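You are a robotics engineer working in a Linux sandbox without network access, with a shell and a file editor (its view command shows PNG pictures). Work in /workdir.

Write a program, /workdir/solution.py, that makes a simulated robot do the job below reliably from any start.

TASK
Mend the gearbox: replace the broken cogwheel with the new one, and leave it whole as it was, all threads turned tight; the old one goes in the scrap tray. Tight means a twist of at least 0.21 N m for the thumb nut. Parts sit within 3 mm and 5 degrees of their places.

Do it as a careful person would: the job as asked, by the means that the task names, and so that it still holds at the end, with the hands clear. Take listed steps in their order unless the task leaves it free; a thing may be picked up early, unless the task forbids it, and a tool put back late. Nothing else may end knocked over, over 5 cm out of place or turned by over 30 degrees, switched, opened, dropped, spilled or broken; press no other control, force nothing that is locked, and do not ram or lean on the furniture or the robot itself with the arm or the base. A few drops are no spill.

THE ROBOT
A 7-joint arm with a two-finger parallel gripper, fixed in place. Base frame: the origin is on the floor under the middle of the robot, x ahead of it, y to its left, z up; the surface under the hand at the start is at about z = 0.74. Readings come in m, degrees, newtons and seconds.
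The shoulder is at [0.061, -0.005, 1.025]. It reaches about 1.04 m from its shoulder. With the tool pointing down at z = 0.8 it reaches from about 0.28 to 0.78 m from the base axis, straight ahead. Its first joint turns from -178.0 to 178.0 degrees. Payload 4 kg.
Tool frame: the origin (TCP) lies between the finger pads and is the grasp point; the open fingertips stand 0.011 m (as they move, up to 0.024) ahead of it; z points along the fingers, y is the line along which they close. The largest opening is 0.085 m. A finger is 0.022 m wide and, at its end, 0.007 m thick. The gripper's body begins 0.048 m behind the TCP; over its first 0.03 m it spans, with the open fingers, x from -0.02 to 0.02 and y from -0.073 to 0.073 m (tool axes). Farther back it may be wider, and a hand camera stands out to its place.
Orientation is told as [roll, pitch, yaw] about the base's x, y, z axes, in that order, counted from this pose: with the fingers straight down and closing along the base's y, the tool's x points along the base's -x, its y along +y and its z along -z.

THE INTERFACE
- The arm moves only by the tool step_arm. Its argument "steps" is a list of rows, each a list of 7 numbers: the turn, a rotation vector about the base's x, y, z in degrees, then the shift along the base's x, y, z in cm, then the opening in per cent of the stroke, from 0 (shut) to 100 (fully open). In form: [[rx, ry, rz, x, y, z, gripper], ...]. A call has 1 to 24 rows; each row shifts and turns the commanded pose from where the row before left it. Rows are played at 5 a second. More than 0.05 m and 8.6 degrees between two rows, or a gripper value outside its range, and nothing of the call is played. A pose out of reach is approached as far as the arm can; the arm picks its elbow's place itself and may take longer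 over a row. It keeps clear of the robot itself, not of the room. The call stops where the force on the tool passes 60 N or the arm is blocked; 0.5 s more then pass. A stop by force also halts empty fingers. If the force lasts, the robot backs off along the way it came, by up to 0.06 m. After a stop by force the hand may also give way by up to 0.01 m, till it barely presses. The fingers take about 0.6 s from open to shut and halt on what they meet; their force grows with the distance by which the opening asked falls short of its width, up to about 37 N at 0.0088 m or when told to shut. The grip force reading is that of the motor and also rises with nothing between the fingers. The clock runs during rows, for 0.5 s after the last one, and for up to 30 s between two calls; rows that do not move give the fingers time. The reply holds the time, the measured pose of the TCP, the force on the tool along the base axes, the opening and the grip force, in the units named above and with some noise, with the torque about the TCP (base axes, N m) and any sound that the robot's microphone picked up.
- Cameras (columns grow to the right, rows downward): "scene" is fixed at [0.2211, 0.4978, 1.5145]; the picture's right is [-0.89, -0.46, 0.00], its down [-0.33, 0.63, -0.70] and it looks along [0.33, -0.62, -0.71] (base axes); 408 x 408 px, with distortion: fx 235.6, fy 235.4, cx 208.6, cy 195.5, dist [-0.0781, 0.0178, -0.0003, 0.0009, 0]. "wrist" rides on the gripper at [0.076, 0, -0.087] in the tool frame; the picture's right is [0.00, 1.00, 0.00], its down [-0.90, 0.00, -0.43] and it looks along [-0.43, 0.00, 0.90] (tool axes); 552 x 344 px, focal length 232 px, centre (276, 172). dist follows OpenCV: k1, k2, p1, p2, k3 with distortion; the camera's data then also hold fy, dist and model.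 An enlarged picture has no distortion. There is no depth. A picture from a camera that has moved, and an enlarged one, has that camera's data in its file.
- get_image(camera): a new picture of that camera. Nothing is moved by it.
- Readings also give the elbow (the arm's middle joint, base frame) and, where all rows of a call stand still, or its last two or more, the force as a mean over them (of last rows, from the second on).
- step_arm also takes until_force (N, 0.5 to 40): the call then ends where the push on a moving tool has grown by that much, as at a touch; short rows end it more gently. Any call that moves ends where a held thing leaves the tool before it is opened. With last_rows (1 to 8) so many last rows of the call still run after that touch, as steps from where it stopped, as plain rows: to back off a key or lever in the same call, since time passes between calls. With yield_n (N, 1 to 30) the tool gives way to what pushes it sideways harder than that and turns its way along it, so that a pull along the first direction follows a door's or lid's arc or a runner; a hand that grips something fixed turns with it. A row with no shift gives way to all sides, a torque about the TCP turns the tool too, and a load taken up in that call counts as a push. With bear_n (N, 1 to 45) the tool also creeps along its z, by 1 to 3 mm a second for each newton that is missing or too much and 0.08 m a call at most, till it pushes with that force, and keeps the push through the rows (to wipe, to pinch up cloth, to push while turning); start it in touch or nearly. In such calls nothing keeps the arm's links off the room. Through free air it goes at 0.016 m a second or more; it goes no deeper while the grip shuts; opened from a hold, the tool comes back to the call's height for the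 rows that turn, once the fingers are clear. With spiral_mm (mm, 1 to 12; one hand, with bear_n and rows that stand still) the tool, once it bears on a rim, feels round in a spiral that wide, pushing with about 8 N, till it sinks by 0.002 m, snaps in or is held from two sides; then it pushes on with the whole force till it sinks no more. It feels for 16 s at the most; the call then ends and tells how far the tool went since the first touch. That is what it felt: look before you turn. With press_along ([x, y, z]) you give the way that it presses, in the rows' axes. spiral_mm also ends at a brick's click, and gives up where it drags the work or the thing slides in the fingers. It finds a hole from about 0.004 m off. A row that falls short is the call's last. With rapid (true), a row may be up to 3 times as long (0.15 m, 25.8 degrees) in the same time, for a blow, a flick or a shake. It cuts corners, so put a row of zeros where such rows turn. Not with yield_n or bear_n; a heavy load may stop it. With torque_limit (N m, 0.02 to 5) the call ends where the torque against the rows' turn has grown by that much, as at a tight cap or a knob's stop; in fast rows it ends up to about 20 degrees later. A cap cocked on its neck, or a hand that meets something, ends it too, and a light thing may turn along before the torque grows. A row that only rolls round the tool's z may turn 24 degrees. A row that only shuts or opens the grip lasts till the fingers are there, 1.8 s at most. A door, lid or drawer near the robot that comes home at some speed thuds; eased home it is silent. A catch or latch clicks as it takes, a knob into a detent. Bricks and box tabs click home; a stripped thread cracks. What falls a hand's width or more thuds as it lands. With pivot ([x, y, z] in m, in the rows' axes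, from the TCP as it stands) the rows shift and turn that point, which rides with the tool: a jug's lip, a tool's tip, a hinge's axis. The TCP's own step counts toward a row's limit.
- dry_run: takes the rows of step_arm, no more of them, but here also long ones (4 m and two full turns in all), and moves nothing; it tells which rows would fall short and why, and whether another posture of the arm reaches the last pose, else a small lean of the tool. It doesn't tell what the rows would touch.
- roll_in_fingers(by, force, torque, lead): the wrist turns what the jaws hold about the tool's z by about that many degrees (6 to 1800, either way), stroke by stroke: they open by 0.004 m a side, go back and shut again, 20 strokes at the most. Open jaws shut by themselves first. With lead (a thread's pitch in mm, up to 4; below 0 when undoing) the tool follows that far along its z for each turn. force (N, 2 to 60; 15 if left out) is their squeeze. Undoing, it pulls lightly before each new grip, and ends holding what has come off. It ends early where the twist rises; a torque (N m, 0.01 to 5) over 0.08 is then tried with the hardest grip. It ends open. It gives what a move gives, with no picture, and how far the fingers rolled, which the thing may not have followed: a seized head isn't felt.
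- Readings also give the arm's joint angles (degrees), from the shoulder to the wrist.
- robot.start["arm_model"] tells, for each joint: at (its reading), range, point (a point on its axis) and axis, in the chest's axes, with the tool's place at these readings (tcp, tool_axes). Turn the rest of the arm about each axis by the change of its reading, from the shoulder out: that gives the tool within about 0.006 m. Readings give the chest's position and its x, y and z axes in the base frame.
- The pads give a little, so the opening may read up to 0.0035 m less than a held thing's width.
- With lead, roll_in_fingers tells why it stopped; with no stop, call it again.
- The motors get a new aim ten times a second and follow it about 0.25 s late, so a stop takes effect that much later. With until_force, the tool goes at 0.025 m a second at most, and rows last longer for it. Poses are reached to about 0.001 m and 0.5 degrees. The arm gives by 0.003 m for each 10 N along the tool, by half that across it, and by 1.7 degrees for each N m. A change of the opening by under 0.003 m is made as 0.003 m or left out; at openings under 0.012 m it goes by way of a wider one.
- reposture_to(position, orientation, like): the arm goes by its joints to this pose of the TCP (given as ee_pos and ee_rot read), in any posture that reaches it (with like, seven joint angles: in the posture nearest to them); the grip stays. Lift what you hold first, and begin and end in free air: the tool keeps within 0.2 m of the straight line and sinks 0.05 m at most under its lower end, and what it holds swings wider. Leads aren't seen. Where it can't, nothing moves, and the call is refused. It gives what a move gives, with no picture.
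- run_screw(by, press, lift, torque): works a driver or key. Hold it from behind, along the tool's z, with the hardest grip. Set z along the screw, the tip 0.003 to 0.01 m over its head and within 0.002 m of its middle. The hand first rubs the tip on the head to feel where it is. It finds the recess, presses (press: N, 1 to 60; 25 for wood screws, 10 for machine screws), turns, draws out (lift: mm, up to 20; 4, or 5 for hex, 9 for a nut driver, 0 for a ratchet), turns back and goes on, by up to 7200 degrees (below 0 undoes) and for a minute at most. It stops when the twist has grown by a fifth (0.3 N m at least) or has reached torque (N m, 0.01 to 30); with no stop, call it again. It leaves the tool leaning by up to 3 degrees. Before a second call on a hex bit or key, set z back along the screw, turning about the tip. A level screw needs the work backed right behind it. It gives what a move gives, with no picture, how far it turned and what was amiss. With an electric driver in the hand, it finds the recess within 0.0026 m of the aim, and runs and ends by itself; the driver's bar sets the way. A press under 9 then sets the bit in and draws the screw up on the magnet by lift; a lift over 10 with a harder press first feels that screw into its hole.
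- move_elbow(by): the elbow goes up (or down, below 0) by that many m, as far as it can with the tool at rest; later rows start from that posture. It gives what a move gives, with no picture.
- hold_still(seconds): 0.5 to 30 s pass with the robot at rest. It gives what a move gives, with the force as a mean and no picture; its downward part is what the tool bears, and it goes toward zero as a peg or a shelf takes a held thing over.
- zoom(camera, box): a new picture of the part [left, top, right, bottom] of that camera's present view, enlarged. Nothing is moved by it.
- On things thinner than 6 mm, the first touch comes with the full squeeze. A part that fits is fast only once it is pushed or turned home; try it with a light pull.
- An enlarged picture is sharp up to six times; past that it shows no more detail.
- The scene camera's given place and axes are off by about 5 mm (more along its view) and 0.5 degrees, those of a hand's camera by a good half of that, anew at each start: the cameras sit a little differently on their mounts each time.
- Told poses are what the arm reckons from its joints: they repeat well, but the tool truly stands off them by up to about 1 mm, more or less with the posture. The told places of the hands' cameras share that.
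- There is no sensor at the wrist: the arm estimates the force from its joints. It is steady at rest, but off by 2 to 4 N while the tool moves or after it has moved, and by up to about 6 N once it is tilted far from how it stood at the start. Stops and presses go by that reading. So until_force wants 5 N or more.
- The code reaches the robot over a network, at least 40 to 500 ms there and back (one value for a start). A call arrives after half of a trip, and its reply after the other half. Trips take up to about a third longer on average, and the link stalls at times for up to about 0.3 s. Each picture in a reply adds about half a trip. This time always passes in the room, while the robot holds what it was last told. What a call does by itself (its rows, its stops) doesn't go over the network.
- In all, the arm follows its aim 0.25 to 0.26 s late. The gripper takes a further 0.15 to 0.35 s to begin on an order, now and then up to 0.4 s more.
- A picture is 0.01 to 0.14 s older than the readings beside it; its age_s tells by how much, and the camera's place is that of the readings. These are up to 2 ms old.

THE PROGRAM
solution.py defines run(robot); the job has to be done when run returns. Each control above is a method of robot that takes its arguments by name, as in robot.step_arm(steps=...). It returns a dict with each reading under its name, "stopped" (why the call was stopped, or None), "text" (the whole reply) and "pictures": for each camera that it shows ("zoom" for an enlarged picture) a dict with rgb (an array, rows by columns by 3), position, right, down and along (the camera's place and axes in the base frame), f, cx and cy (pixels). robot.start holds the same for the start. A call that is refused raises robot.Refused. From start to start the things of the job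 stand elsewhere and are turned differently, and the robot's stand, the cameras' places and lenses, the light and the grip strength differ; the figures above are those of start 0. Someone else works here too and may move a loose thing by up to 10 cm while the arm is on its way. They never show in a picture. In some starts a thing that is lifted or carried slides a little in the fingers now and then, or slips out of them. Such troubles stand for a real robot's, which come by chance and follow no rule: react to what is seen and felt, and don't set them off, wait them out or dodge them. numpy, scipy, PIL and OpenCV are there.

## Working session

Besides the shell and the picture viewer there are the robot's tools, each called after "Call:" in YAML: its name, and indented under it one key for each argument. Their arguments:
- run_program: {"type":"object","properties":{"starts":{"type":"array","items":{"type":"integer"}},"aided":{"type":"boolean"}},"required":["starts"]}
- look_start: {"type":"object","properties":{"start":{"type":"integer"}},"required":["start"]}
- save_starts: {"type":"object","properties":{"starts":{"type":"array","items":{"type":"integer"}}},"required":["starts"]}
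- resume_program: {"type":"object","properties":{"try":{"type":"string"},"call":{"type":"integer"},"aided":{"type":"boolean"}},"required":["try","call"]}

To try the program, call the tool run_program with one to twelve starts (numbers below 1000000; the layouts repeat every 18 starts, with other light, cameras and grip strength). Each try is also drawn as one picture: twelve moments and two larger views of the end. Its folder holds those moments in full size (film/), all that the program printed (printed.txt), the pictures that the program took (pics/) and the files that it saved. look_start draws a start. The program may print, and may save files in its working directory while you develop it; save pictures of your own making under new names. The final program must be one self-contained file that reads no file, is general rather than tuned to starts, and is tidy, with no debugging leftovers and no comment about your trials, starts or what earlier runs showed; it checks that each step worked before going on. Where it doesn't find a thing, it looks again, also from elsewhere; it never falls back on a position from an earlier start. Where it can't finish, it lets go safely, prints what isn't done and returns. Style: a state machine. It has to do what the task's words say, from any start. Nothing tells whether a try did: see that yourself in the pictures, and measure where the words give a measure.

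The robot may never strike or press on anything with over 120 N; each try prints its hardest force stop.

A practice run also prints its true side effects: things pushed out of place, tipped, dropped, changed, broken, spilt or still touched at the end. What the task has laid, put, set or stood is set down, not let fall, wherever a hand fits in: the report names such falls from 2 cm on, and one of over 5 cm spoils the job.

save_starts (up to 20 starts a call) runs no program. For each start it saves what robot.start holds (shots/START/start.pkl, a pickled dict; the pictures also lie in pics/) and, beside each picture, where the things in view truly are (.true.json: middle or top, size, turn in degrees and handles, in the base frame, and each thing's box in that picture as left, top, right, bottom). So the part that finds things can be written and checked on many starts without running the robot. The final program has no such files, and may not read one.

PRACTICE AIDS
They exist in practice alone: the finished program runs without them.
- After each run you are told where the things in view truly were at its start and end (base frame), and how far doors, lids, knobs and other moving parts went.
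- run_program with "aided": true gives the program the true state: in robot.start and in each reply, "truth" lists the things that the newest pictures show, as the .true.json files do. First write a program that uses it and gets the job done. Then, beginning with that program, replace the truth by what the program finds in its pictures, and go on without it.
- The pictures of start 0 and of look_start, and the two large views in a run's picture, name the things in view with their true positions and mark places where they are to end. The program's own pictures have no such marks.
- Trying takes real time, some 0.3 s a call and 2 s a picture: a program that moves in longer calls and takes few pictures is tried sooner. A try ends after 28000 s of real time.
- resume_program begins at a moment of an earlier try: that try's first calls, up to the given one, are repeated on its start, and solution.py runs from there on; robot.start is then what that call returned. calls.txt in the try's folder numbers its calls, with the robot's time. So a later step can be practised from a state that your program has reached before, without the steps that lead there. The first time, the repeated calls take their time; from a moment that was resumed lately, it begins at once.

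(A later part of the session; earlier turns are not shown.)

```bash
cd /workdir && cat src/c_view.py src/d_fit.py
```

```text
def doubled(normals):
    """Directions as (cos, sin) of twice their angle, so that an edge counts the same from either side."""
    x, y = normals[..., 0], normals[..., 1]
    return np.stack([x * x - y * y, 2 * x * y], axis=-1)


def edge_field(image, valid):
    """The doubled direction of the edges in a picture, of length 1 where they are strong."""
    gradient = np.stack([cv2.Sobel(image, -1, *order) / 4 for order in ((1, 0), (0, 1))], axis=-1)
    weight = cv2.erode(valid.astype(np.uint8), None) / (np.sum(gradient ** 2, axis=(2, 3)) + 0.003)
    return (doubled(gradient).sum(axis=2) * weight[..., None]).astype(np.float32)


def match(field, offsets, normals, extent):
    """For each place in an edge field, how well edges at these offsets from it agree with the field."""
    stencil = np.zeros((2 * extent + 1, 2 * extent + 1, 2), np.float32)
    column, row = np.clip(np.rint(offsets).astype(int) + extent, 0, 2 * extent).T
    np.add.at(stencil, (row, column), doubled(normals))
    return cv2.matchTemplate(field, stencil, cv2.TM_CCORR)


class View:
    """A picture of the hand's camera. `mount` corrects the camera's seat: mm and degrees in tool axes."""

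    def __init__(self, picture, reading, mount):
        self.rgb = np.asarray(picture['rgb'], np.float32) / 255
        self.smooth = cv2.GaussianBlur(self.rgb, (0, 0), 0.8)
        self.f, self.centre = picture['f'], np.array([picture['cx'], picture['cy']]) - 0.5
        self.told = np.array(picture['position']), np.array([picture[k] for k in ('right', 'down', 'along')])
        self.tool = Pose(self.told[0] - attitude(reading) @ CAMERA_IN_TOOL, attitude(reading))
        self.seat(mount)
        self.clear = self.beside_fingers(reading['width'])

    def seat(self, mount):
        self.eye = self.told[0] + self.tool.axes @ mount[:3] * MM
        self.axes = self.told[1] @ turn(self.tool.axes @ mount[3:]).T

    def within(self, pose):
        """The same picture, reckoned in the frame of `pose`."""
        other = copy(self)
        other.eye, other.axes = (self.eye - pose.at) @ pose.axes, self.axes @ pose.axes
        return other

    def project(self, points):
        q = (points - self.eye) @ self.axes.T
        return self.centre + self.f * q[..., :2] / np.maximum(q[..., 2:], 0.01)

    def beside_fingers(self, width):
        mask = np.ones(self.rgb.shape[:2], np.uint8)
        palm = np.array([[x, y, -0.048] for x in (-0.03, 0.025) for y in (-0.04, 0.04)])
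        for corners in [*hand_blocks(width) + 1.5 * MM * UP, palm]:
            pixels = self.project(self.tool.at + corners @ self.tool.axes.T)
            cv2.fillConvexPoly(mask, cv2.convexHull(pixels.astype(np.int32)), 0)
        mask[:2] = mask[-2:] = mask[:, :2] = mask[:, -2:] = 0
        return mask

    @cached_property
    def field(self):
        return cv2.GaussianBlur(edge_field(self.rgb, self.clear), (0, 0), 0.9)

    @staticmethod
    def read(image, pixels, how=cv2.INTER_LINEAR):
        grid = np.asarray(pixels, np.float32)
        if grid.ndim == 2:
            return cv2.remap(image, grid[None], None, how)[0]
        return cv2.remap(image, grid, None, how)

    def sees(self, pixels):
        return self.read(self.clear, pixels, cv2.INTER_NEAREST) > 0

    def pixel_size(self, points):
        return np.maximum((points - self.eye) @ self.axes[2], 0.05) / self.f

    def plan(self, xs, ys, z):
        """The picture laid flat on the level z, rows along y and columns along x, and where it is valid."""
        points = np.dstack([*np.meshgrid(xs, ys), np.full((len(ys), len(xs)), z)])
        blur = 0.5 * (xs[1] - xs[0]) / self.pixel_size(points[len(ys) // 2, len(xs) // 2])
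        pixels = self.project(points)
        return self.read(cv2.GaussianBlur(self.rgb, (0, 0), float(np.clip(blur, 0.4, 6))), pixels), self.sees(pixels)

    def showing(self, edges, pose):
        """The edges' points and normals at a pose (or at a stack of turns), and which of them the camera can see."""
        axes = np.swapaxes(pose.axes, -1, -2)
        points, normals = pose.at + edges[:, :3] @ axes, edges[:, 3:5] @ axes[..., :2, :]
        facing = np.sum((self.eye - points) * normals, axis=-1) > 0
        open_to = np.sum((self.eye - points) * axes[..., 2:, :], axis=-1) * edges[:, 6] >= 0
        return points, normals, open_to & ((edges[:, 5] == ALWAYS) | (facing == (edges[:, 5] == NEAR)))

    def outline(self, edges, pose):
        """The edges in the picture: their pixels, their normals, and which of them show."""
        points, normals, shown = self.showing(edges, pose)
        pixels = self.project(points)
        along = self.project(points + np.cross(pose.axes[..., None, :, 2], normals) * 0.2 * MM) - pixels
        return pixels, along[..., ::-1] * [1, -1] / (np.linalg.norm(along, axis=-1, keepdims=True) + 1e-9), shown

    def trace(self, edges, pose, reach):
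        """Looks across each edge for the strongest step in colour within `reach`."""
        pixels, across, shown = self.outline(edges, pose)
        index = np.flatnonzero(shown & self.sees(pixels))
        if len(index) < 8:
            return None
        pixels, across = pixels[index], across[index]
        size = self.pixel_size(pose.at + edges[index, :3] @ pose.axes.T)
        span = np.maximum(reach / size, 1.5)
        offsets = np.linspace(-1, 1, 25) * span[:, None]
        line = pixels[:, None] + offsets[..., None] * across[:, None]

        def step(direction):
            ahead, behind = (self.read(self.smooth, line + s * direction[:, None]) for s in (1, -1))
            return np.linalg.norm(ahead - behind, axis=2)

        strength = np.maximum(step(across) - 0.7 * step(across[:, ::-1] * [1, -1]), 0) * self.sees(line)
        peak = np.zeros_like(strength)
        peak[:, 1:-1] = strength[:, 1:-1] * ((strength[:, 1:-1] >= strength[:, 2:])
                                             & (strength[:, 1:-1] > strength[:, :-2]))
        best = np.clip(np.argmax(np.sqrt(peak) * np.exp(-np.linspace(-1, 1, 25) ** 2), axis=1), 1, 23)
        rows = np.arange(len(best))
        a, b, c = (strength[rows, best + k] for k in (-1, 0, 1))
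        offset = offsets[rows, best] + np.clip(0.5 * (a - c) / np.minimum(a - 2 * b + c, -1e-6), -1, 1) * span / 12
        weight = np.clip((peak[rows, best] - 0.012) / 0.04, 0, 1)
        return index, pixels + offset[:, None] * across, across, weight, size


def fit(views, edges, pose, freedom, mount=None, reaches=(2.0, 1.2, 0.8, 0.6)):
    """Draws a shape's edges onto those in the pictures.

    `freedom` gives how far the pose may be off along its axes (mm) and about them (degrees), 0 for fixed.
    With `mount`, the camera's seat is solved for as well, and is changed in place.
    """
    spread = np.r_[freedom, MOUNT_SPREAD * (mount is not None)]
    free = np.flatnonzero(spread)
    x = np.r_[np.zeros(6), np.zeros(6) if mount is None else mount]

    def posed(x):
        if mount is not None:
            for view in views:
                view.seat(x[6:])
        return pose @ Pose(x[:3] * MM, turn(x[3:6]))

    def misses(x):
        now = posed(x)
        points = now.at + edges[:, :3] @ now.axes.T
        return np.concatenate([np.sum((view.project(points[index]) - found) * across, axis=1) * size / MM
                               for view, (index, found, across, _, size) in traces])

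    for reach in reaches:
        now = posed(x)
        traces = [(view, view.trace(edges, now, reach * MM)) for view in views]
        traces = [pair for pair in traces if pair[1] is not None]
        if not traces:
            return Pose(pose.at, pose.axes)
        weight = np.concatenate([t[3] for _, t in traces])
        grain = np.maximum(np.concatenate([t[4] for _, t in traces]) / MM * 0.5, 0.3)
        for _ in range(3):
            miss = misses(x)
            slope = np.stack([(misses(x + 0.01 * np.eye(12)[k]) - miss) / 0.01 for k in free], axis=1)
            w = weight / (1 + (miss / np.maximum(grain, reach / 3)) ** 2) ** 2 / (2 * grain) ** 2
            x[free] -= np.linalg.solve(slope.T @ (slope * w[:, None]) + np.diag(spread[free] ** -2.0),
                                       slope.T @ (miss * w) + x[free] / spread[free] ** 2)
    result = posed(x)
    result.count = max(len(weight), 0.15 * len(edges))
    result.score = float(np.sum(weight * (np.abs(misses(x)) < 1.4 * grain)) / result.count)
    if mount is not None:
        mount[:] = x[6:]
    return result


def candidates(view, edges, near, radius, yaws, cell, count=1):
    """The poses within `radius` of `near`, on its level, at which most edges lie on edges of the picture."""
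    view = view.within(near)
    extent = int(np.linalg.norm(edges[:, :2], axis=1).max() / cell) + 2
    half = int(radius / cell) + 1
    steps = np.arange(-half - extent, half + extent + 1) * cell
    total = np.zeros((len(yaws), 2 * half + 1, 2 * half + 1), np.float32)
    for z in np.unique(edges[:, 2]):
        field = edge_field(*view.plan(steps, steps, z))
        for k, yaw in enumerate(yaws):
            points, normals, shown = view.showing(edges[edges[:, 2] == z], Pose(np.zeros(3), spin(yaw)))
            total[k] += match(field, points[shown, :2] / cell, normals[shown, :2], extent)
    best, which = total.max(axis=0), total.argmax(axis=0)
    poses = []
    for _ in range(count):
        row, column = np.unravel_index(np.argmax(best), best.shape)
        poses.append(near @ Pose(np.array([column - half, row - half, 0]) * cell, spin(yaws[which[row, column]]),
                                 best[row, column] / len(edges)))
        cv2.circle(best, (int(column), int(row)), max(3, int(0.01 / cell)), -1e9, -1)
    return poses


def tints(colours, white):
    relative = np.log((colours + 0.02) / (white + 0.02))
    return relative[..., 0] - relative[..., 1], relative[..., 2] - relative[..., 1], colours.mean(axis=-1)


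def has_colour(colours, shape, white):
    values = np.stack(tints(colours, white), axis=-1)
    return np.all((values >= shape.colour[::2]) & (values <= shape.colour[1::2]), axis=-1)


def colour_share(view, shape, pose, white):
    """The share of the shape's face that shows its colour."""
    pixels = view.project(pose.at + shape.face[:, :3] @ pose.axes.T)
    pixels = pixels[view.sees(pixels)]
    if len(pixels) < 0.2 * len(shape.face):
        return 0.0
    return float(np.mean(has_colour(view.read(view.smooth, pixels), shape, white)))


def yaws_to_try(shape, cell, turned=180):
    pace = np.degrees(1.5 * cell / shape.radius)
    if 2 * turned >= shape.period:
        return np.linspace(0, shape.period, int(shape.period / pace) + 1, endpoint=False)
    return np.arange(-int(turned / pace), int(turned / pace) + 1) * pace


def sightings(views, shape, white):
    """Places on the table where a thing of this shape and colour may stand, the likeliest first."""
    found = []
    for view in views:
        below = Pose([max(view.tool.at[0], 0.6), view.tool.at[1], TABLE])
        for pose in candidates(view, shape.edges, below, 0.26, yaws_to_try(shape, shape.cell), shape.cell, 8):
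            pose.score *= colour_share(view, shape, pose, white)
            found.append(pose)
    kept = []
    for pose in sorted(found, key=lambda pose: -pose.score):
        if pose.score > shape.faintest and all(np.linalg.norm(pose.at - k.at) > shape.radius / 2 for k in kept):
            kept.append(pose)
    return kept


def locate(view, shape, near, radius, white, turned=6.5, loose=0.0):
    """The exact pose of a thing within `radius` of `near`, or None. With `loose` its height and tilt are free."""
    cell = shape.cell * (0.5 if radius < 0.02 else 1.0)
    reaches = [max(k * cell / MM, 0.6) for k in (1.5, 1.0, 0.6, 0.4)]
    freedom = [5, 5, loose, loose, loose, 3 * (shape.period > 0)]
    poses = [fit([view], shape.edges, guess, freedom, reaches=reaches)
             for guess in [near] + candidates(view, shape.edges, near, radius, yaws_to_try(shape, cell, turned), cell, 3)
             if colour_share(view, shape, guess, white) > 0.4]
    best = max(poses, key=lambda pose: pose.score, default=None)
    return best if best and best.score > shape.least else None


def stances(pace, steepest):
    """Turns that tip a thing in all directions, about `pace` apart, by up to `steepest`."""
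    turns = []
    for slope in np.linspace(0, steepest, int(steepest / pace) + 1):
        count = max(1, round(360 * np.sin(np.radians(slope)) / pace))
        turns += [slope * spin(360 * k / count)[:, 0] for k in range(count)]
    return turn(turns)


def mark_places(views, shape, near, radius, white, count):
    """The points in space round `near` where all views agree that they show the shape's mark."""
    mark = shape.mark - np.r_[shape.middle, 0, 0, 0, 0]
    steps = np.arange(-radius, radius, 2 * MM)
    grid = np.stack(np.meshgrid(near[0] + steps, near[1] + steps, TABLE + np.arange(4, 125, 2) * MM), axis=-1)
    votes = np.zeros((2, *grid.shape[:3]), np.float32)
    for view in views:
        likeness = np.zeros(view.clear.shape, np.float32)
        for height in (0.005, 0.04, 0.075):
            middle = at_height(near, TABLE + height)
            pixels, normals, shown = view.outline(mark, Pose(middle, stances(22, shape.steepest)))
            offsets = pixels - view.project(middle)
            extent = int(np.abs(offsets).max()) + 1
            field = np.pad(view.field, ((extent, extent), (extent, extent), (0, 0)))
            for k in range(len(shown)):
                agreement = match(field, offsets[k, shown[k]], normals[k, shown[k]], extent)
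                likeness = np.maximum(likeness, agreement / np.float32(max(shown[k].sum(), 20)))
        coloured = has_colour(view.smooth, shape, white).astype(np.float32)
        within, around = (cv2.GaussianBlur(coloured, (0, 0), float(k * shape.radius / view.pixel_size(near)))
                          for k in (0.4, 1.5))
        pixels = view.project(grid).reshape(len(steps), -1, 2)
        for tally, weight in zip(votes, (within * (1.1 - around), within)):
            tally += view.read(likeness * weight ** 2, pixels).reshape(tally.shape)
    for k in range(count):
        place = grid[np.unravel_index(np.argmax(votes[k % 2]), grid.shape[:3])]
        votes[:, np.linalg.norm(grid - place, axis=-1) < 0.014] = 0
        yield place


def rough_poses(views, shape, near, white):
    """For each place of the shape's mark round `near`, the few poses that agree best with the views."""
    edges = (shape.edges - np.r_[shape.middle, 0, 0, 0, 0])[::3 if shape.period else 2]
    tips = stances(5 if 0 < shape.period < 360 else 9, shape.steepest)
    turns = np.concatenate([tips @ spin(yaw) for yaw in yaws_to_try(shape, 1.2 * shape.cell)])
    shifts = (np.array(list(np.ndindex(3, 3, 3))) - 1) * [1.5, 1.5, 3.0] * MM
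    for place in mark_places(views, shape, near, 0.13, white, 12):
        support, count = np.zeros((len(turns), len(shifts))), 10
        for view in views:
            pixels, normals, shown = view.outline(edges, Pose(place, turns))
            pixels, wanted = pixels.astype(np.float32), (doubled(normals) * shown[..., None]).astype(np.float32)
            count += shown.sum(axis=1, keepdims=True)
            for k, shift in enumerate((view.project(place + shifts) - view.project(place)).astype(np.float32)):
                support[:, k] += np.einsum('tpc,tpc->t', view.read(view.field, pixels + shift), wanted)
        support /= count
        for _ in range(3):
            which, k = np.unravel_index(np.argmax(support), support.shape)
            support[turns[:, :, 2] @ turns[which, :, 2] > 0.97] = -np.inf
            yield Pose(place + shifts[k] - turns[which] @ shape.middle, turns[which])


def fallen(views, shape, guesses, white):
    """The guesses at how a thing lies, either way up, that the views bear out; the likeliest first."""
    def exact(pose):
        return fit(views, shape.edges, pose, [5, 5, 5, 15, 15, 3 * (shape.period > 0)], reaches=(2.5, 2, 1.5, 1, 0.8))

    def evidence(pose):
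        return (pose.score - 0.4) * pose.count

    found = [exact(pose) for pose in guesses]
    if shape.steepest == 180:
        over = Pose((shape.height + shape.collar) * UP, DOWN)
        found += [exact(pose @ over) for pose in found if evidence(pose) > 10]
    found = [pose for pose in found
             if pose.score > 0.48 and evidence(pose) > 45 and pose.at[2] + shape.lowest(pose.axes) > TABLE - 2.8 * MM
             and np.median([colour_share(view, shape, pose, white) for view in views]) > 0.4]
    return [levelled(shape, pose) for pose in sorted(found, key=evidence, reverse=True)]


def levelled(shape, pose):
    """Takes a thing that is all but level as level, and one that all but stands on the table as standing on it."""
    if np.radians(pose.slope) * shape.radius > 2 * MM:
        return pose
    foot = pose.at + pose.axes @ shape.middle - spin(pose.yaw) @ shape.middle
    return Pose(foot if foot[2] > TABLE + 3 * MM else at_height(foot, TABLE), spin(pose.yaw), pose.score, pose.count)
```

```bash
cd /workdir && cat src/e_bench.py src/f_hand.py
```

```text
class Bench:
    """A map of the bare table top, drawn from pictures taken from above."""
    CELL = 4 * MM
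    xs, ys = np.arange(0.3, 0.95, CELL), np.arange(-0.55, 0.7, CELL)

    def __init__(self, views):
        x, y = np.meshgrid(self.xs, self.ys)
        self.points = np.dstack([x, y])
        plans = [view.plan(self.xs, self.ys, TABLE) for view in views]
        ahead = (x > 0.48) & (x < 0.75) & (np.abs(y - 0.1) < 0.35)
        self.white = np.median(np.vstack([image[valid & ahead] for image, valid in plans]), axis=0)
        self.bare = np.zeros(x.shape, bool)
        slant = np.full(x.shape, np.inf)
        for view, (image, valid) in zip(views, plans):
            red, blue, bright = tints(cv2.GaussianBlur(image, (0, 0), 0.7), self.white)
            step = np.hypot(*np.gradient(np.log(bright + 0.05)))
            plain = valid & (np.abs(red) < 0.06) & (np.abs(blue) < 0.07) & (bright > 0.25) & (step < 0.035)
            labels, _ = ndimage.label(ndimage.binary_opening(plain, iterations=2))
            sizes = np.bincount(labels.ravel())
            sizes[0] = 0
            inside = ndimage.binary_erosion(valid, iterations=4)
            here = np.where(inside, np.hypot(x - view.eye[0], y - view.eye[1] + 0.05), np.inf)
            self.bare = np.where(here < slant, (sizes * self.CELL ** 2 > 0.015)[labels], self.bare)
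            slant = np.minimum(slant, here)
        holes, _ = ndimage.label(~self.bare)
        self.bare |= (np.bincount(holes.ravel()) < 6)[holes]

    def room(self, things):
        """The distance from each point to the nearest obstacle: the map's, or one of `things` (a, b, radius)."""
        room = ndimage.distance_transform_edt(np.pad(self.bare, 1))[1:-1, 1:-1] * self.CELL
        for a, b, radius in things:
            room = np.minimum(room, distance_to_line(self.points, a[:2], b[:2]) - radius)
        return room

    def clutter(self, known):
        """How high unknown things may rise at each point: the farther from the bare table, the higher."""
        clear = self.bare | ~np.maximum.accumulate(self.bare, axis=1)
        for a, b, radius in known:
            clear |= distance_to_line(self.points, a[:2], b[:2]) < radius
        return 1.4 * ndimage.distance_transform_edt(~clear) * self.CELL - 0.01

    def nearest_bare(self, point):
        points = self.points[self.bare]
        return at_height(points[np.argmin(np.linalg.norm(points - point[:2], axis=1))], TABLE)

    def value(self, field, points):
        index = [(points[..., 1] - self.ys[0]) / self.CELL, (points[..., 0] - self.xs[0]) / self.CELL]
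        return ndimage.map_coordinates(field, index, order=1)


class Dropped(Exception):
    """The part that was held has left the fingers."""


class Stuck(Exception):
    """The job can't go on."""


class Hand:
    """Moves the tool by poses. The yaw is counted on without wrapping, as the wrist can't turn for ever."""

    def __init__(self, robot):
        self.robot, self.reading = robot, robot.start
        self.opening, self.holding, self.mount = 100.0, None, np.zeros(6)
        model = robot.start['arm_model']
        shoulder, elbow, wrist = (np.array(model['point'][k]) for k in (1, 3, 5))
        self.shoulder = np.array(robot.start['chest position']) + [model['point'][0][0], 0, shoulder[2]]
        self.span = np.linalg.norm(elbow - shoulder) + np.linalg.norm(wrist - elbow) - 0.005
        self.length = np.linalg.norm(model['tcp'] - wrist)
        self.lens = robot.start['pictures']['wrist']
        self.resync(0.0)

    @property
    def tcp(self):
        return np.array(self.reading['ee_pos'])

    @property
    def pose(self):
        return Pose(self.tcp, attitude(self.reading))

    @property
    def width(self):
        return self.reading['width']

    @property
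    def axes(self):
        return tool_axes(self.yaw, self.tilt)

    def resync(self, about_yaw):
        self.aim = self.tcp
        self.yaw, self.tilt = yaw_and_tilt(self.pose.axes, about_yaw)

    def easy_yaw(self, point):
        """The yaw at which the wrist is in the middle of its range."""
        return heading(point - self.shoulder) - 180

    def usable_yaw(self, point, yaw):
        return self.easy_yaw(point) + np.clip(yaw - self.easy_yaw(point), -135, 135)

    def can_take(self, tool, rise):
        """Tells whether the arm and its wrist get to this pose of the tool, and to `rise` over it."""
        wrist = tool.at + rise * UP - self.length * tool.axes[:, 2] - self.shoulder
        x, y, z = wrist[:2] / np.linalg.norm(wrist[:2]) @ tool.axes[:2]
        return (0.32 < np.linalg.norm(wrist) < self.span and tool.axes[2, 2] < -0.56 and z > -0.37
                and abs(heading([x, y])) < 145)

    def lean(self, point, tilt=(0.0, 0.0)):
        """`tilt`, with as much more lean outward as it takes to reach `point`."""
        tilt = np.array(tilt, float)
        for _ in range(3):
            wrist = point + self.length * tilted(tilt) @ UP - self.shoulder
            out = np.linalg.norm(wrist[:2])
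            excess = max(out - np.sqrt(max(self.span ** 2 - wrist[2] ** 2, 0)), 0)
            tilt += np.array([wrist[1], -wrist[0]]) / out * np.degrees(min(excess / self.length, 0.3))
        return tilt

    def play(self, rows, yaw=None, **options):
        """Plays rows that end at the pose just noted. Tells whether they all ran."""
        self.reading = self.robot.step_arm(steps=[[float(v) for v in row] for row in rows], **options)
        done = not self.reading['stopped'] and 'out of reach' not in self.reading['text']
        if not done:
            self.resync(self.yaw if yaw is None else yaw)
        if self.holding and self.width < self.holding - 0.006:
            raise Dropped
        return done

    def move(self, point, yaw=None, tilt=(0.0, 0.0), pace=0.045, rest=0, **options):
        """Goes along a straight line, leaning where the reach asks for it. Tells whether it got there."""
        first = np.r_[self.aim, self.yaw, self.tilt]
        last = np.r_[point, self.yaw if yaw is None else yaw, tilt]
        count = max(1, int(np.ceil(np.linalg.norm(last[:3] - first[:3]) / pace)))
        while True:
            poses = np.linspace(first, last, count + 1)
            for pose in poses[1:]:
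                pose[4:] = self.lean(pose[:3], pose[4:])
            frames = Rotation.from_matrix([tool_axes(pose[3], pose[4:]) for pose in poses])
            turns = (frames[1:] * frames[:-1].inv()).as_rotvec(degrees=True)
            if np.linalg.norm(turns, axis=1).max() < 8.4 and abs(last[3] - first[3]) / count < 8.4:
                break
            count += 1
        rows = np.c_[turns, np.diff(poses[:, :3], axis=0) * 100, np.full(count, self.opening)].tolist()
        for start in range(0, count, 20):
            end = min(start + 20, count)
            self.aim, self.yaw, self.tilt = poses[end, :3], poses[end, 3], poses[end, 4:]
            still = [[0] * 6 + [self.opening]] * (rest if end == count else 0)
            if not self.play(rows[start:end] + still, (poses[start, 3] + self.yaw) / 2, **options):
                return False
        return True

    def settle(self, point, yaw=None, tilt=(0.0, 0.0)):
        """Moves through free air and makes sure that the tool has arrived."""
        for _ in range(3):
            arrived = self.move(point, yaw, tilt, rest=1)
            if arrived and np.linalg.norm(self.tcp - self.aim) < MM and angle_between(self.pose.axes, self.axes) < 0.6:
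                return True
            self.resync(self.yaw)
        return arrived

    def shift(self, up, **options):
        return self.move(self.aim + up * UP, tilt=self.tilt, **options)

    def rise(self, height, **options):
        if self.aim[2] < height - 2 * MM:
            self.shift(height - self.aim[2], **options)

    def travel(self, point, yaw=None, height=TRAVEL):
        """Up to `height`, and across to above `point`."""
        self.rise(height)
        if not self.settle(at_height(point, height), self.usable_yaw(point, self.yaw) if yaw is None else yaw):
            raise Stuck('the arm is held up on its way')

    def descend(self, tool):
        """Turns over this pose of the tool and comes straight down to it. Tells whether it got there."""
        yaw, tilt = yaw_and_tilt(tool.axes, self.easy_yaw(tool.at))
        return (self.move(at_height(tool.at, max(self.aim[2], tool.at[2])), yaw, tilt)
                and self.settle(tool.at, yaw, tilt))

    def feel(self, point, force=7.0):
        """Goes straight to a point or to a touch, which a tilted arm feels less well. Tells whether it touched."""
        yaw, tilt = self.yaw, self.tilt
        while True:
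            before = np.linalg.norm(self.tcp - point)
            if self.move(point, yaw, tilt, pace=0.005, until_force=force + np.linalg.norm(tilt) / 10):
                return False
            if before - np.linalg.norm(self.tcp - point) < 0.7 * MM:
                return True

    def jaws(self, width):
        self.opening = float(np.clip(width / 0.085 * 100, 0, 100))
        if width > 0:
            self.holding = None
        self.play([[0] * 6 + [self.opening]])

    def roll(self, degrees, rise=0.0):
        """Turns about the tool's own axis, anticlockwise as seen from above."""
        count = int(abs(degrees) / 23.5) + 1
        row = [*(-self.axes[:, 2] * degrees / count), 0, 0, rise * 100 / count, self.opening]
        self.yaw, self.aim = self.yaw + degrees, self.aim + rise * UP
        return self.play([row] * count, self.yaw - degrees / 2)

    def tug(self):
        """Pulls lightly on what is held. If it comes along, the hand stays up and True is told."""
        before = self.tcp[2]
        self.shift(3.5 * MM, rest=1)
        if self.tcp[2] - before > 2.0 * MM:
            return True
        self.shift(-3.5 * MM)
        return False

    def look(self, point=None, radius=None):
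        """A picture, enlarged to the ball of `radius` round `point` where that is small enough."""
        if radius is not None and radius < 0.06:
            q = CAMERA_AXES @ ((point - self.tcp) @ self.pose.axes - CAMERA_IN_TOOL - self.mount[:3] * MM)
            size = np.array(self.lens['rgb'].shape[1::-1])
            half = size / size[1] * np.clip(self.lens['f'] * radius / q[2], size[1] / 12, size[1] / 2 - 1)
            middle = np.clip(size / 2 + self.lens['f'] * q[:2] / q[2], half, size - half)
            reply = self.robot.zoom(camera='wrist', box=[float(v) for v in (*(middle - half), *(middle + half))])
        else:
            reply = self.robot.get_image(camera='wrist')
        return View(next(iter(reply['pictures'].values())), self.reading, self.mount)
```

```bash
cd /workdir && sed -n 1,380p src/g_job.py
```

```text
@dataclass(eq=False)
class Part:
    """A part of the gearbox. Its measures are in mm."""
    name: str
    shape: Shape
    along: float           # its seat, along the base plate from the middle
    up: float              # its seat, over the table
    entry: float           # the top of its pin or stud, over the seat
    pinch: float           # where it is gripped, over its foot
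    width: float           # its width there
    swivel: float          # how far, in degrees, the hand may come from aside
    mesh: float = 0.0      # how far over the seat its teeth can land on its neighbour's
    lies: Pose = None      # where it was last seen; None while it is in its seat

    def __post_init__(self):
        self.trim = np.zeros(2)
        self.pad = tip_ahead(self.width * MM) - 6 * MM
        self.grip = self.pinch * MM + self.pad


SURVEY = [(0.5, 0.4), (0.55, 0.2), (0.55, 0.0), (0.55, -0.2)]
SURVEY_AGAIN = [(0.42, 0.52), (0.6, 0.3), (0.62, 0.1), (0.62, -0.1), (0.55, -0.33)]
SURVEY_HEIGHT = TABLE + 0.31
CARRY = TABLE + 0.097      # the lowest point of a carried part clears the gearbox here
STAND_OFF = 0.025
HOVER = 0.043
DRAG = 0.028
TRAY_FLOOR = 4 * MM
PITCH = 1.25 * MM
SWING = 150.0              # the wrist's stroke to either side of its middle
TWISTS = (0.3, 0.26, 0.23)
NUDGES = [(0, 0), (0, 0), (1.2, 0), (-1.2, 0), (0, 1.2), (0, -1.2)]
SWIVELS = {sign * angle: turn([0, sign * angle, 0]) for angle in (*range(0, 20, 2), *range(20, 181, 5))
           for sign in (1, -1)}
UPRIGHTS = [(-115, 56, 9), (115, 56, 9), (-115, 74, 4), (115, 74, 4), (-52.2, 30, 22.5), (-52.2, 80, 9),
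            (8.4, 64, 4), (61.2, 64, 4), (61.2, 30, 9)]     # what stays on the base plate: along, top, radius
TRIES = 12


def hand_points(width):
    """Points all over the hand, in the tool's frame, while it closes on a thing of this width."""
    shares = [np.array([1 - share, share]) for share in np.linspace(0, 1, 4)]
    blend = np.array([np.kron(np.kron(a, b), c) for a in shares for b in shares for c in shares])
    blocks = np.concatenate([hand_blocks(width) * [0.92, 1, 1], hand_blocks(width + 0.02),
                             [[[x, y, z] for z in (-0.07, -0.11) for x in (-0.04, 0.098) for y in (-0.04, 0.04)]]])
    return (blend @ blocks).reshape(-1, 3)


def clearance(points, prisms):
    """How far the points stay off the table and these prisms. Room above a thing counts fourfold."""
    room = 4 * (points[:, 2].min() - TABLE)
    for a, b, radius in prisms:
        aside = distance_to_line(points[:, :2], a[:2], b[:2]) - radius
        room = min(room, np.maximum(aside, 4 * (points[:, 2] - max(a[2], b[2]))).min())
    return room


class Job:
    """The state machine: each state is a method that returns the next one."""

    def __init__(self, robot):
        self.robot, self.hand = robot, Hand(robot)
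        wheel = Part('hand wheel', WHEEL, -52.2, 70, 10, 7.9, 43, 180)
        nuts = [Part('thumb nut', NUT, along, 66, 8, 7.6, 27.5, 180) for along in (-115, 115)]
        bar = Part('bearing bar', BAR, 0, 56, 24, 7.3, 32, 20)
        gear = Part('output gear', OUTPUT_GEAR, 61.2, 30, 34, 18, 21, 30, mesh=11)
        self.old = Part('broken cogwheel', OLD_COG, 8.4, 18, 46, 31.5, 21, 30, mesh=10)
        self.new = replace(self.old, name='new cogwheel', shape=NEW_COG)
        self.new.trim = self.old.trim
        self.parts = [wheel, *nuts, bar, gear, self.old, self.new]
        self.moves = ([(part, self.park) for part in (wheel, *nuts, bar, gear)] + [(self.old, self.scrap)]
                      + [(part, self.insert) for part in (self.new, gear, bar, *nuts, wheel)])
        self.views = self.bench = self.clutter = self.gearbox = self.tray = None
        self.part = self.deliver = self.hold = None
        self.spots, self.blocked, self.missed, self.leads, self.tries = {}, [], [], None, 0

    def run(self):
        state = self.survey
        while state:
            try:
                state = state()
            except Dropped:
                state = self.recover
            except (Stuck, self.robot.Refused) as why:
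                state = self.give_up(why)

    def next_move(self):
        if not self.moves:
            return self.inspect
        self.part, self.deliver = self.moves[0]
        self.missed, self.leads, self.tries = [], None, 0
        return self.approach

    def finish_move(self):
        self.moves.pop(0)
        return self.next_move

    def count_try(self):
        self.tries += 1
        if self.tries > TRIES:
            raise Stuck(f'too many tries with the {self.part.name}')

    # Finding the way round the bench

    def overview(self, places):
        views = []
        for place in places:
            self.hand.travel(at_height(place, TABLE), -90.0, SURVEY_HEIGHT)
            views.append(self.hand.look())
        return views

    def survey(self):
        try:
            self.hand.reading = self.robot.reposture_to(position=[*SURVEY[0], SURVEY_HEIGHT], orientation=[0, 0, -90],
                                                        like=[38, 30, 0, 65, 0, 85, 50])
            self.hand.resync(-90.0)
        except self.robot.Refused:
            pass
        self.views = self.overview(SURVEY)
        self.bench = Bench(self.views)
        return self.calibrate

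    def sighted(self, shape):
        """Sightings of a shape in the survey, and then in new pictures from elsewhere."""
        yield from sightings(self.views, shape, self.bench.white)[:3]
        yield from sightings(self.overview(SURVEY_AGAIN), shape, self.bench.white)[:3]

    def calibrate(self):
        """Looks at the gearbox from three sides, for its exact pose and for the camera's seat on the hand."""
        hand = self.hand
        for guess in self.sighted(PLATE):
            middle = nearest(guess.yaw, 90, hand.easy_yaw(guess.at))
            views = []
            for yaw in (middle + 90, middle, middle - 90):
                hand.travel(guess.at, yaw, TABLE + 0.18)
                views.append(hand.look())
            results = []
            for flip in (0, 180):
                near = Pose(guess.at, spin(guess.yaw + flip))
                a, b = (candidates(view, WHOLE_GEARBOX, near, 0.04, range(-5, 6), 2 * MM)[0] for view in views[::2])
                mount = hand.mount + np.r_[(b.at - a.at) / 2 @ views[0].tool.axes / MM, 0, 0, 0]
                between = Pose((a.at + b.at) / 2, spin(heading(a.axes[:, 0] + b.axes[:, 0])))
                pose = fit(views, WHOLE_GEARBOX, between, [20, 20, 0, 0, 0, 5], mount, (4, 3, 2, 1.5, 1, 1))
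                dark = max(colour_share(view, WHEEL, Pose(pose.point(-52.2, 70)), self.bench.white) for view in views)
                results.append((pose.score * (dark > 0.5), pose, mount))
                for view in views:
                    view.seat(hand.mount)
            score, pose, mount = max(results, key=lambda result: result[0])
            if score > 0.62:
                self.gearbox, hand.mount = pose, mount
                return self.plan
        raise Stuck('the gearbox was not found')

    def plan(self):
        """Notes where the tray and the new cogwheel are, and shares out the bare table among the parts."""
        for view in self.views:
            view.seat(self.hand.mount)
        self.tray, self.new.lies = (next(self.sighted(shape), None) for shape in (TRAY, NEW_COG))
        if self.tray is None or self.new.lies is None:
            raise Stuck('the scrap tray or the new cogwheel was not found')
        self.clutter = self.bench.clutter([(self.gearbox.point(-95), self.gearbox.point(95), 0.1),
                                           (self.tray.at, self.tray.at, 0.11), (*[self.new.lies.at] * 2, 0.07)])
        for part in sorted(self.parts[:5], key=lambda part: -part.shape.radius):
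            self.spots[part] = self.free_spot(part)
        return self.next_move

    def seat(self, part):
        return Pose(self.gearbox.point(part.along + part.trim[0], part.up, part.trim[1]), self.gearbox.axes)

    def place(self, part):
        return part.lies or self.seat(part)

    def work_yaw(self):
        """The fingers close across the gearbox."""
        return nearest(self.gearbox.yaw, 180, self.hand.easy_yaw(self.gearbox.at))

    def solids(self, but):
        """All that is known to stand on the table but one part, as prisms."""
        gearbox = self.gearbox
        rim = [self.tray.point(68 * a, 30, 60 * b) for a, b in ((1, 1), (1, -1), (-1, -1), (-1, 1), (1, 1))]
        return ([(gearbox.point(-122, 18, side), gearbox.point(122, 18, side), 0.017) for side in (-33, 0, 33)]
                + [(gearbox.point(along, top), gearbox.point(along, top), r * MM) for along, top, r in UPRIGHTS]
                + [(a, b, 0.004) for a, b in zip(rim, rim[1:])]
                + [prism for part in self.parts if part is not but for prism in part.shape.prisms(self.place(part))])

    def free_spot(self, part):
        """A place on the table with room for the part and the open hand, near the gearbox and in easy reach."""
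        bench = self.bench
        taken = [(self.gearbox.point(-95), self.gearbox.point(95), 0.062), (self.tray.at, self.tray.at, 0.08)]
        taken += [(at, at, 0.04) for at in self.blocked]
        taken += [prism for other, spot in self.spots.items() for prism in other.shape.prisms(spot)]
        room = bench.room(self.solids(part) + taken)
        out = np.linalg.norm(bench.points - self.hand.shoulder[:2], axis=2)
        cost = (0.1 * np.linalg.norm(bench.points - self.seat(part).at[:2], axis=2)
                + 2 * np.maximum(out - (self.hand.span - 0.06), 0) + 2 * np.maximum(0.4 - out, 0))
        best = (-np.inf, None)
        for turned in (0, -20, 20, -40, 40, -60, 60, 90) if part.shape is BAR else (0,):
            axes = spin(self.gearbox.yaw + turned)
            margin = room - max(0.042, part.shape.radius * (part.shape is not BAR) + 0.01)
            if part.shape is BAR:
                for along in np.linspace(-0.125, 0.125, 11):
                    margin = np.minimum(margin, bench.value(room, bench.points + along * axes[:2, 0]) - 0.025)
            merit = np.minimum(margin, 0.03) - cost - abs(turned) * 5e-5
            index = np.unravel_index(np.argmax(merit), merit.shape)
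            if merit[index] > best[0] and margin[index] > -0.008:
                best = merit[index], Pose([*bench.points[index], TABLE], axes)
        if best[1] is None:
            raise Stuck(f'there is no room on the table for the {part.name}')
        return best[1]

    def check_gearbox(self):
        """Looks whether the gearbox stands where it stood; if not, finds it anew. Tells whether it has moved."""
        hand, before = self.hand, self.gearbox
        pose = fit([hand.look()], PLATE.edges, before, [3, 3, 0, 0, 0, 1])
        if pose.score > 0.25 and np.linalg.norm(pose.at - before.at) < 3 * MM:
            return False
        point, yaw = hand.aim, hand.yaw
        for _ in range(2):
            across = nearest(self.gearbox.yaw + 90, 180, hand.easy_yaw(self.gearbox.at))
            hand.travel(self.gearbox.at + 0.04 * spin(across)[:, 0], across, TABLE + 0.24)
            view = hand.look()
            for guess in sightings([view], PLATE, self.bench.white)[:1]:
                pose = locate(view, PLATE, guess, 0.015, self.bench.white) or self.gearbox
                turned = nearest(pose.yaw - self.gearbox.yaw, 180, 0)
                if np.linalg.norm(pose.at - self.gearbox.at) > 1.5 * MM or abs(turned) > 0.7:
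                    self.gearbox = Pose(pose.at, spin(self.gearbox.yaw + turned))
        hand.travel(point, yaw, point[2])
        return self.gearbox is not before

    def choose(self, options, about, rise, tightest):
        """Of poses of the tool and their costs, the best one that the arm can take and that leaves the hand room."""
        points, prisms = hand_points(self.part.width * MM), self.solids(self.part)
        costed = [(cost + 0.03 * angle_between(tool.axes, about), tool) for cost, tool in options]
        best = (np.inf, None)
        for cost, tool in sorted(costed, key=lambda option: option[0]):
            if cost < best[0] and self.hand.can_take(tool, rise):
                placed = tool.at + points @ tool.axes.T
                room = clearance(placed, prisms)
                risk = np.max(self.bench.value(self.clutter, placed) + TABLE - placed[:, 2])
                cost += max(5 - room / MM, 0) + 10 * max(2 - room / MM, 0) * (tightest > -0.01) + max(risk / MM, 0)
                if room > tightest and cost < best[0]:
                    best = cost, tool
        return best[1]

    # Taking a part

    def grips(self, pose):
        """Ways to take a part that lies loose: rolled about its axis, swivelled about the pads, slid along it."""
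        part = self.part
        first = self.work_yaw() - (self.gearbox.yaw if part.shape is BAR else pose.yaw)
        for rolled in range(0, 1 if part.shape is BAR else 360, 15):
            straight = pose.axes @ spin(first + rolled) @ DOWN
            for angle, swivel in SWIVELS.items():
                axes = straight @ swivel
                if abs(angle) > part.swivel or axes[2, 2] > -0.5:
                    continue
                cost = abs(angle) + 50 * sum(angle_between(axes, tried) < 20 for tried in self.missed)
                for slide in range(-6, 7, 2):
                    if not part.mesh or slide >= 0.19 * abs(angle) - 1:
                        tool = Pose(pose.point(0, part.pinch + slide) - part.pad * axes[:, 2], axes)
                        yield cost + 5 * abs(slide), tool

    def best_grip(self):
        part = self.part
        if part.lies:
            return self.choose(self.grips(part.lies), tool_axes(self.work_yaw(), (0, 0)), STAND_OFF, 0.0)
        seat = self.seat(part)
        tilt = self.hand.lean(seat.at + (part.grip + (part.entry + 3) * MM) * UP)
        axes = tool_axes(self.work_yaw(), tilt)
        return Pose(seat.point(0, part.pinch + 0.2 * np.linalg.norm(tilt)) - part.pad * axes[:, 2], axes)

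    def see(self, pose, radius):
        """The part's exact pose if it is still within `radius` of `pose`."""
        shape = self.part.shape
        view = self.hand.look(pose.point(0, 0.6 * shape.height / MM), shape.radius + 0.014)
        return locate(view, shape, pose, radius, self.bench.white)

    def approach(self):
        """Goes over the part and looks whether it is still there."""
        part, hand = self.part, self.hand
        tool = self.best_grip()
        hand.rise(TRAVEL)
        hand.opening = (part.width + 20) / 85 * 100
        hand.travel(self.place(part).at, tool and yaw_and_tilt(tool.axes, hand.easy_yaw(tool.at))[0])
        if not part.lies:
            self.check_gearbox()
        elif not self.leads:
            seen = self.see(part.lies, 0.018)
            if seen is None:
                return self.search
            part.lies = seen
        return self.grasp

    def grasp(self):
        """Comes down to just over the part, looks again, feels the rest of the way and closes."""
        part, hand = self.part, self.hand
        pose, tool = self.place(part), self.best_grip()
        if tool is None:
            return self.drag
        back = Pose(-STAND_OFF * UP)
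        if not hand.descend(tool @ back):
            return self.miss
        seen = pose if self.leads and part.lies else self.see(pose, 0.008)
        if seen is None:
            return self.search
        self.leads = None
        if part.lies:
            part.lies = seen
        else:
            part.trim[:] = ((seen.at - self.gearbox.point(part.along)) @ self.gearbox.axes)[:2] / MM
        turned = seen.axes @ pose.axes.T if part.shape is BAR else np.eye(3)
        tool = Pose(seen.at + turned @ (tool.at - pose.at), turned @ tool.axes)
        hand.settle((tool @ back).at, *yaw_and_tilt(tool.axes, hand.yaw))
        if hand.feel(tool.at):
            return self.miss
        hand.jaws(0)
        if abs(hand.width - part.width * MM) > 3 * MM:
            return self.miss
        hand.holding, self.hold = hand.width, hand.pose.inverse @ seen
        on_stud = part.shape is NUT and np.linalg.norm((seen.at - self.seat(part).at)[:2]) < 3 * MM
        return self.unscrew if on_stud and seen.slope < 0.5 else self.lift

    def miss(self):
        """The grip was no good: the hand backs off, and will try another."""
        hand = self.hand
        self.missed.append(hand.axes)
        hand.jaws((self.part.width + 20) * MM)
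        hand.move(hand.aim - STAND_OFF * hand.axes[:, 2], tilt=hand.tilt)
        self.leads = None
        return self.search

    def drag(self):
        """The fingers have no room round the part: shut, they bear on it and draw it out into the open."""
        part, hand = self.part, self.hand
        pose, prisms = part.lies, self.solids(part)
        middle = pose.point(0, part.shape.height / 2 / MM)
        outline = (pose.at + part.shape.edges[:, :3] @ pose.axes.T) * [1, 1, 0] + (TABLE + 0.012) * UP
        pull = max((DRAG * spin(way)[:, 0] for way in range(0, 360, 20)), key=lambda way: clearance(outline + way, prisms))
        top = 2 * middle[2] - pose.at[2] - part.shape.lowest(pose.axes) + tip_ahead(0)
        hand.jaws(0)
        hand.travel(middle, nearest(heading(pull), 180, hand.easy_yaw(middle)))
        if hand.feel(at_height(middle, top - 0.02)) and hand.tcp[2] < top + 0.005:
            hand.move(hand.aim + pull, tilt=hand.tilt, pace=0.004, bear_n=8)
            hand.resync(hand.yaw)
        hand.rise(TRAVEL)
        self.leads = None
        return self.search

    def unscrew(self):
        hand = self.hand
        end, top = hand.easy_yaw(hand.aim) + SWING, hand.aim[2] + self.part.entry * MM
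        for _ in range(16):
            stroke = end - hand.yaw
            hand.roll(stroke, min(PITCH * stroke / 360, top - hand.aim[2]))
            if hand.tug():
                return self.lift
            hand.jaws(0.036)
            hand.roll(-2 * SWING)
            self.close_on_nut()
        raise Stuck('a thumb nut does not come off')

    def close_on_nut(self):
        self.hand.jaws(0)
        self.hand.holding = self.part.width * MM

    def lift(self):
        """Draws the part straight up, gently as long as it may be on a pin, stub or stud."""
        part, hand = self.part, self.hand
        start, part.lies = hand.aim, self.held
        if not hand.shift((part.entry + 12) * MM, pace=0.005):
            hand.move(start, tilt=hand.tilt, until_force=8)
            return self.miss
        hand.rise(CARRY + self.hang(hand.axes), pace=0.025)
        return self.deliver

    # Looking for a part that is not where it was

    def recover(self):
```

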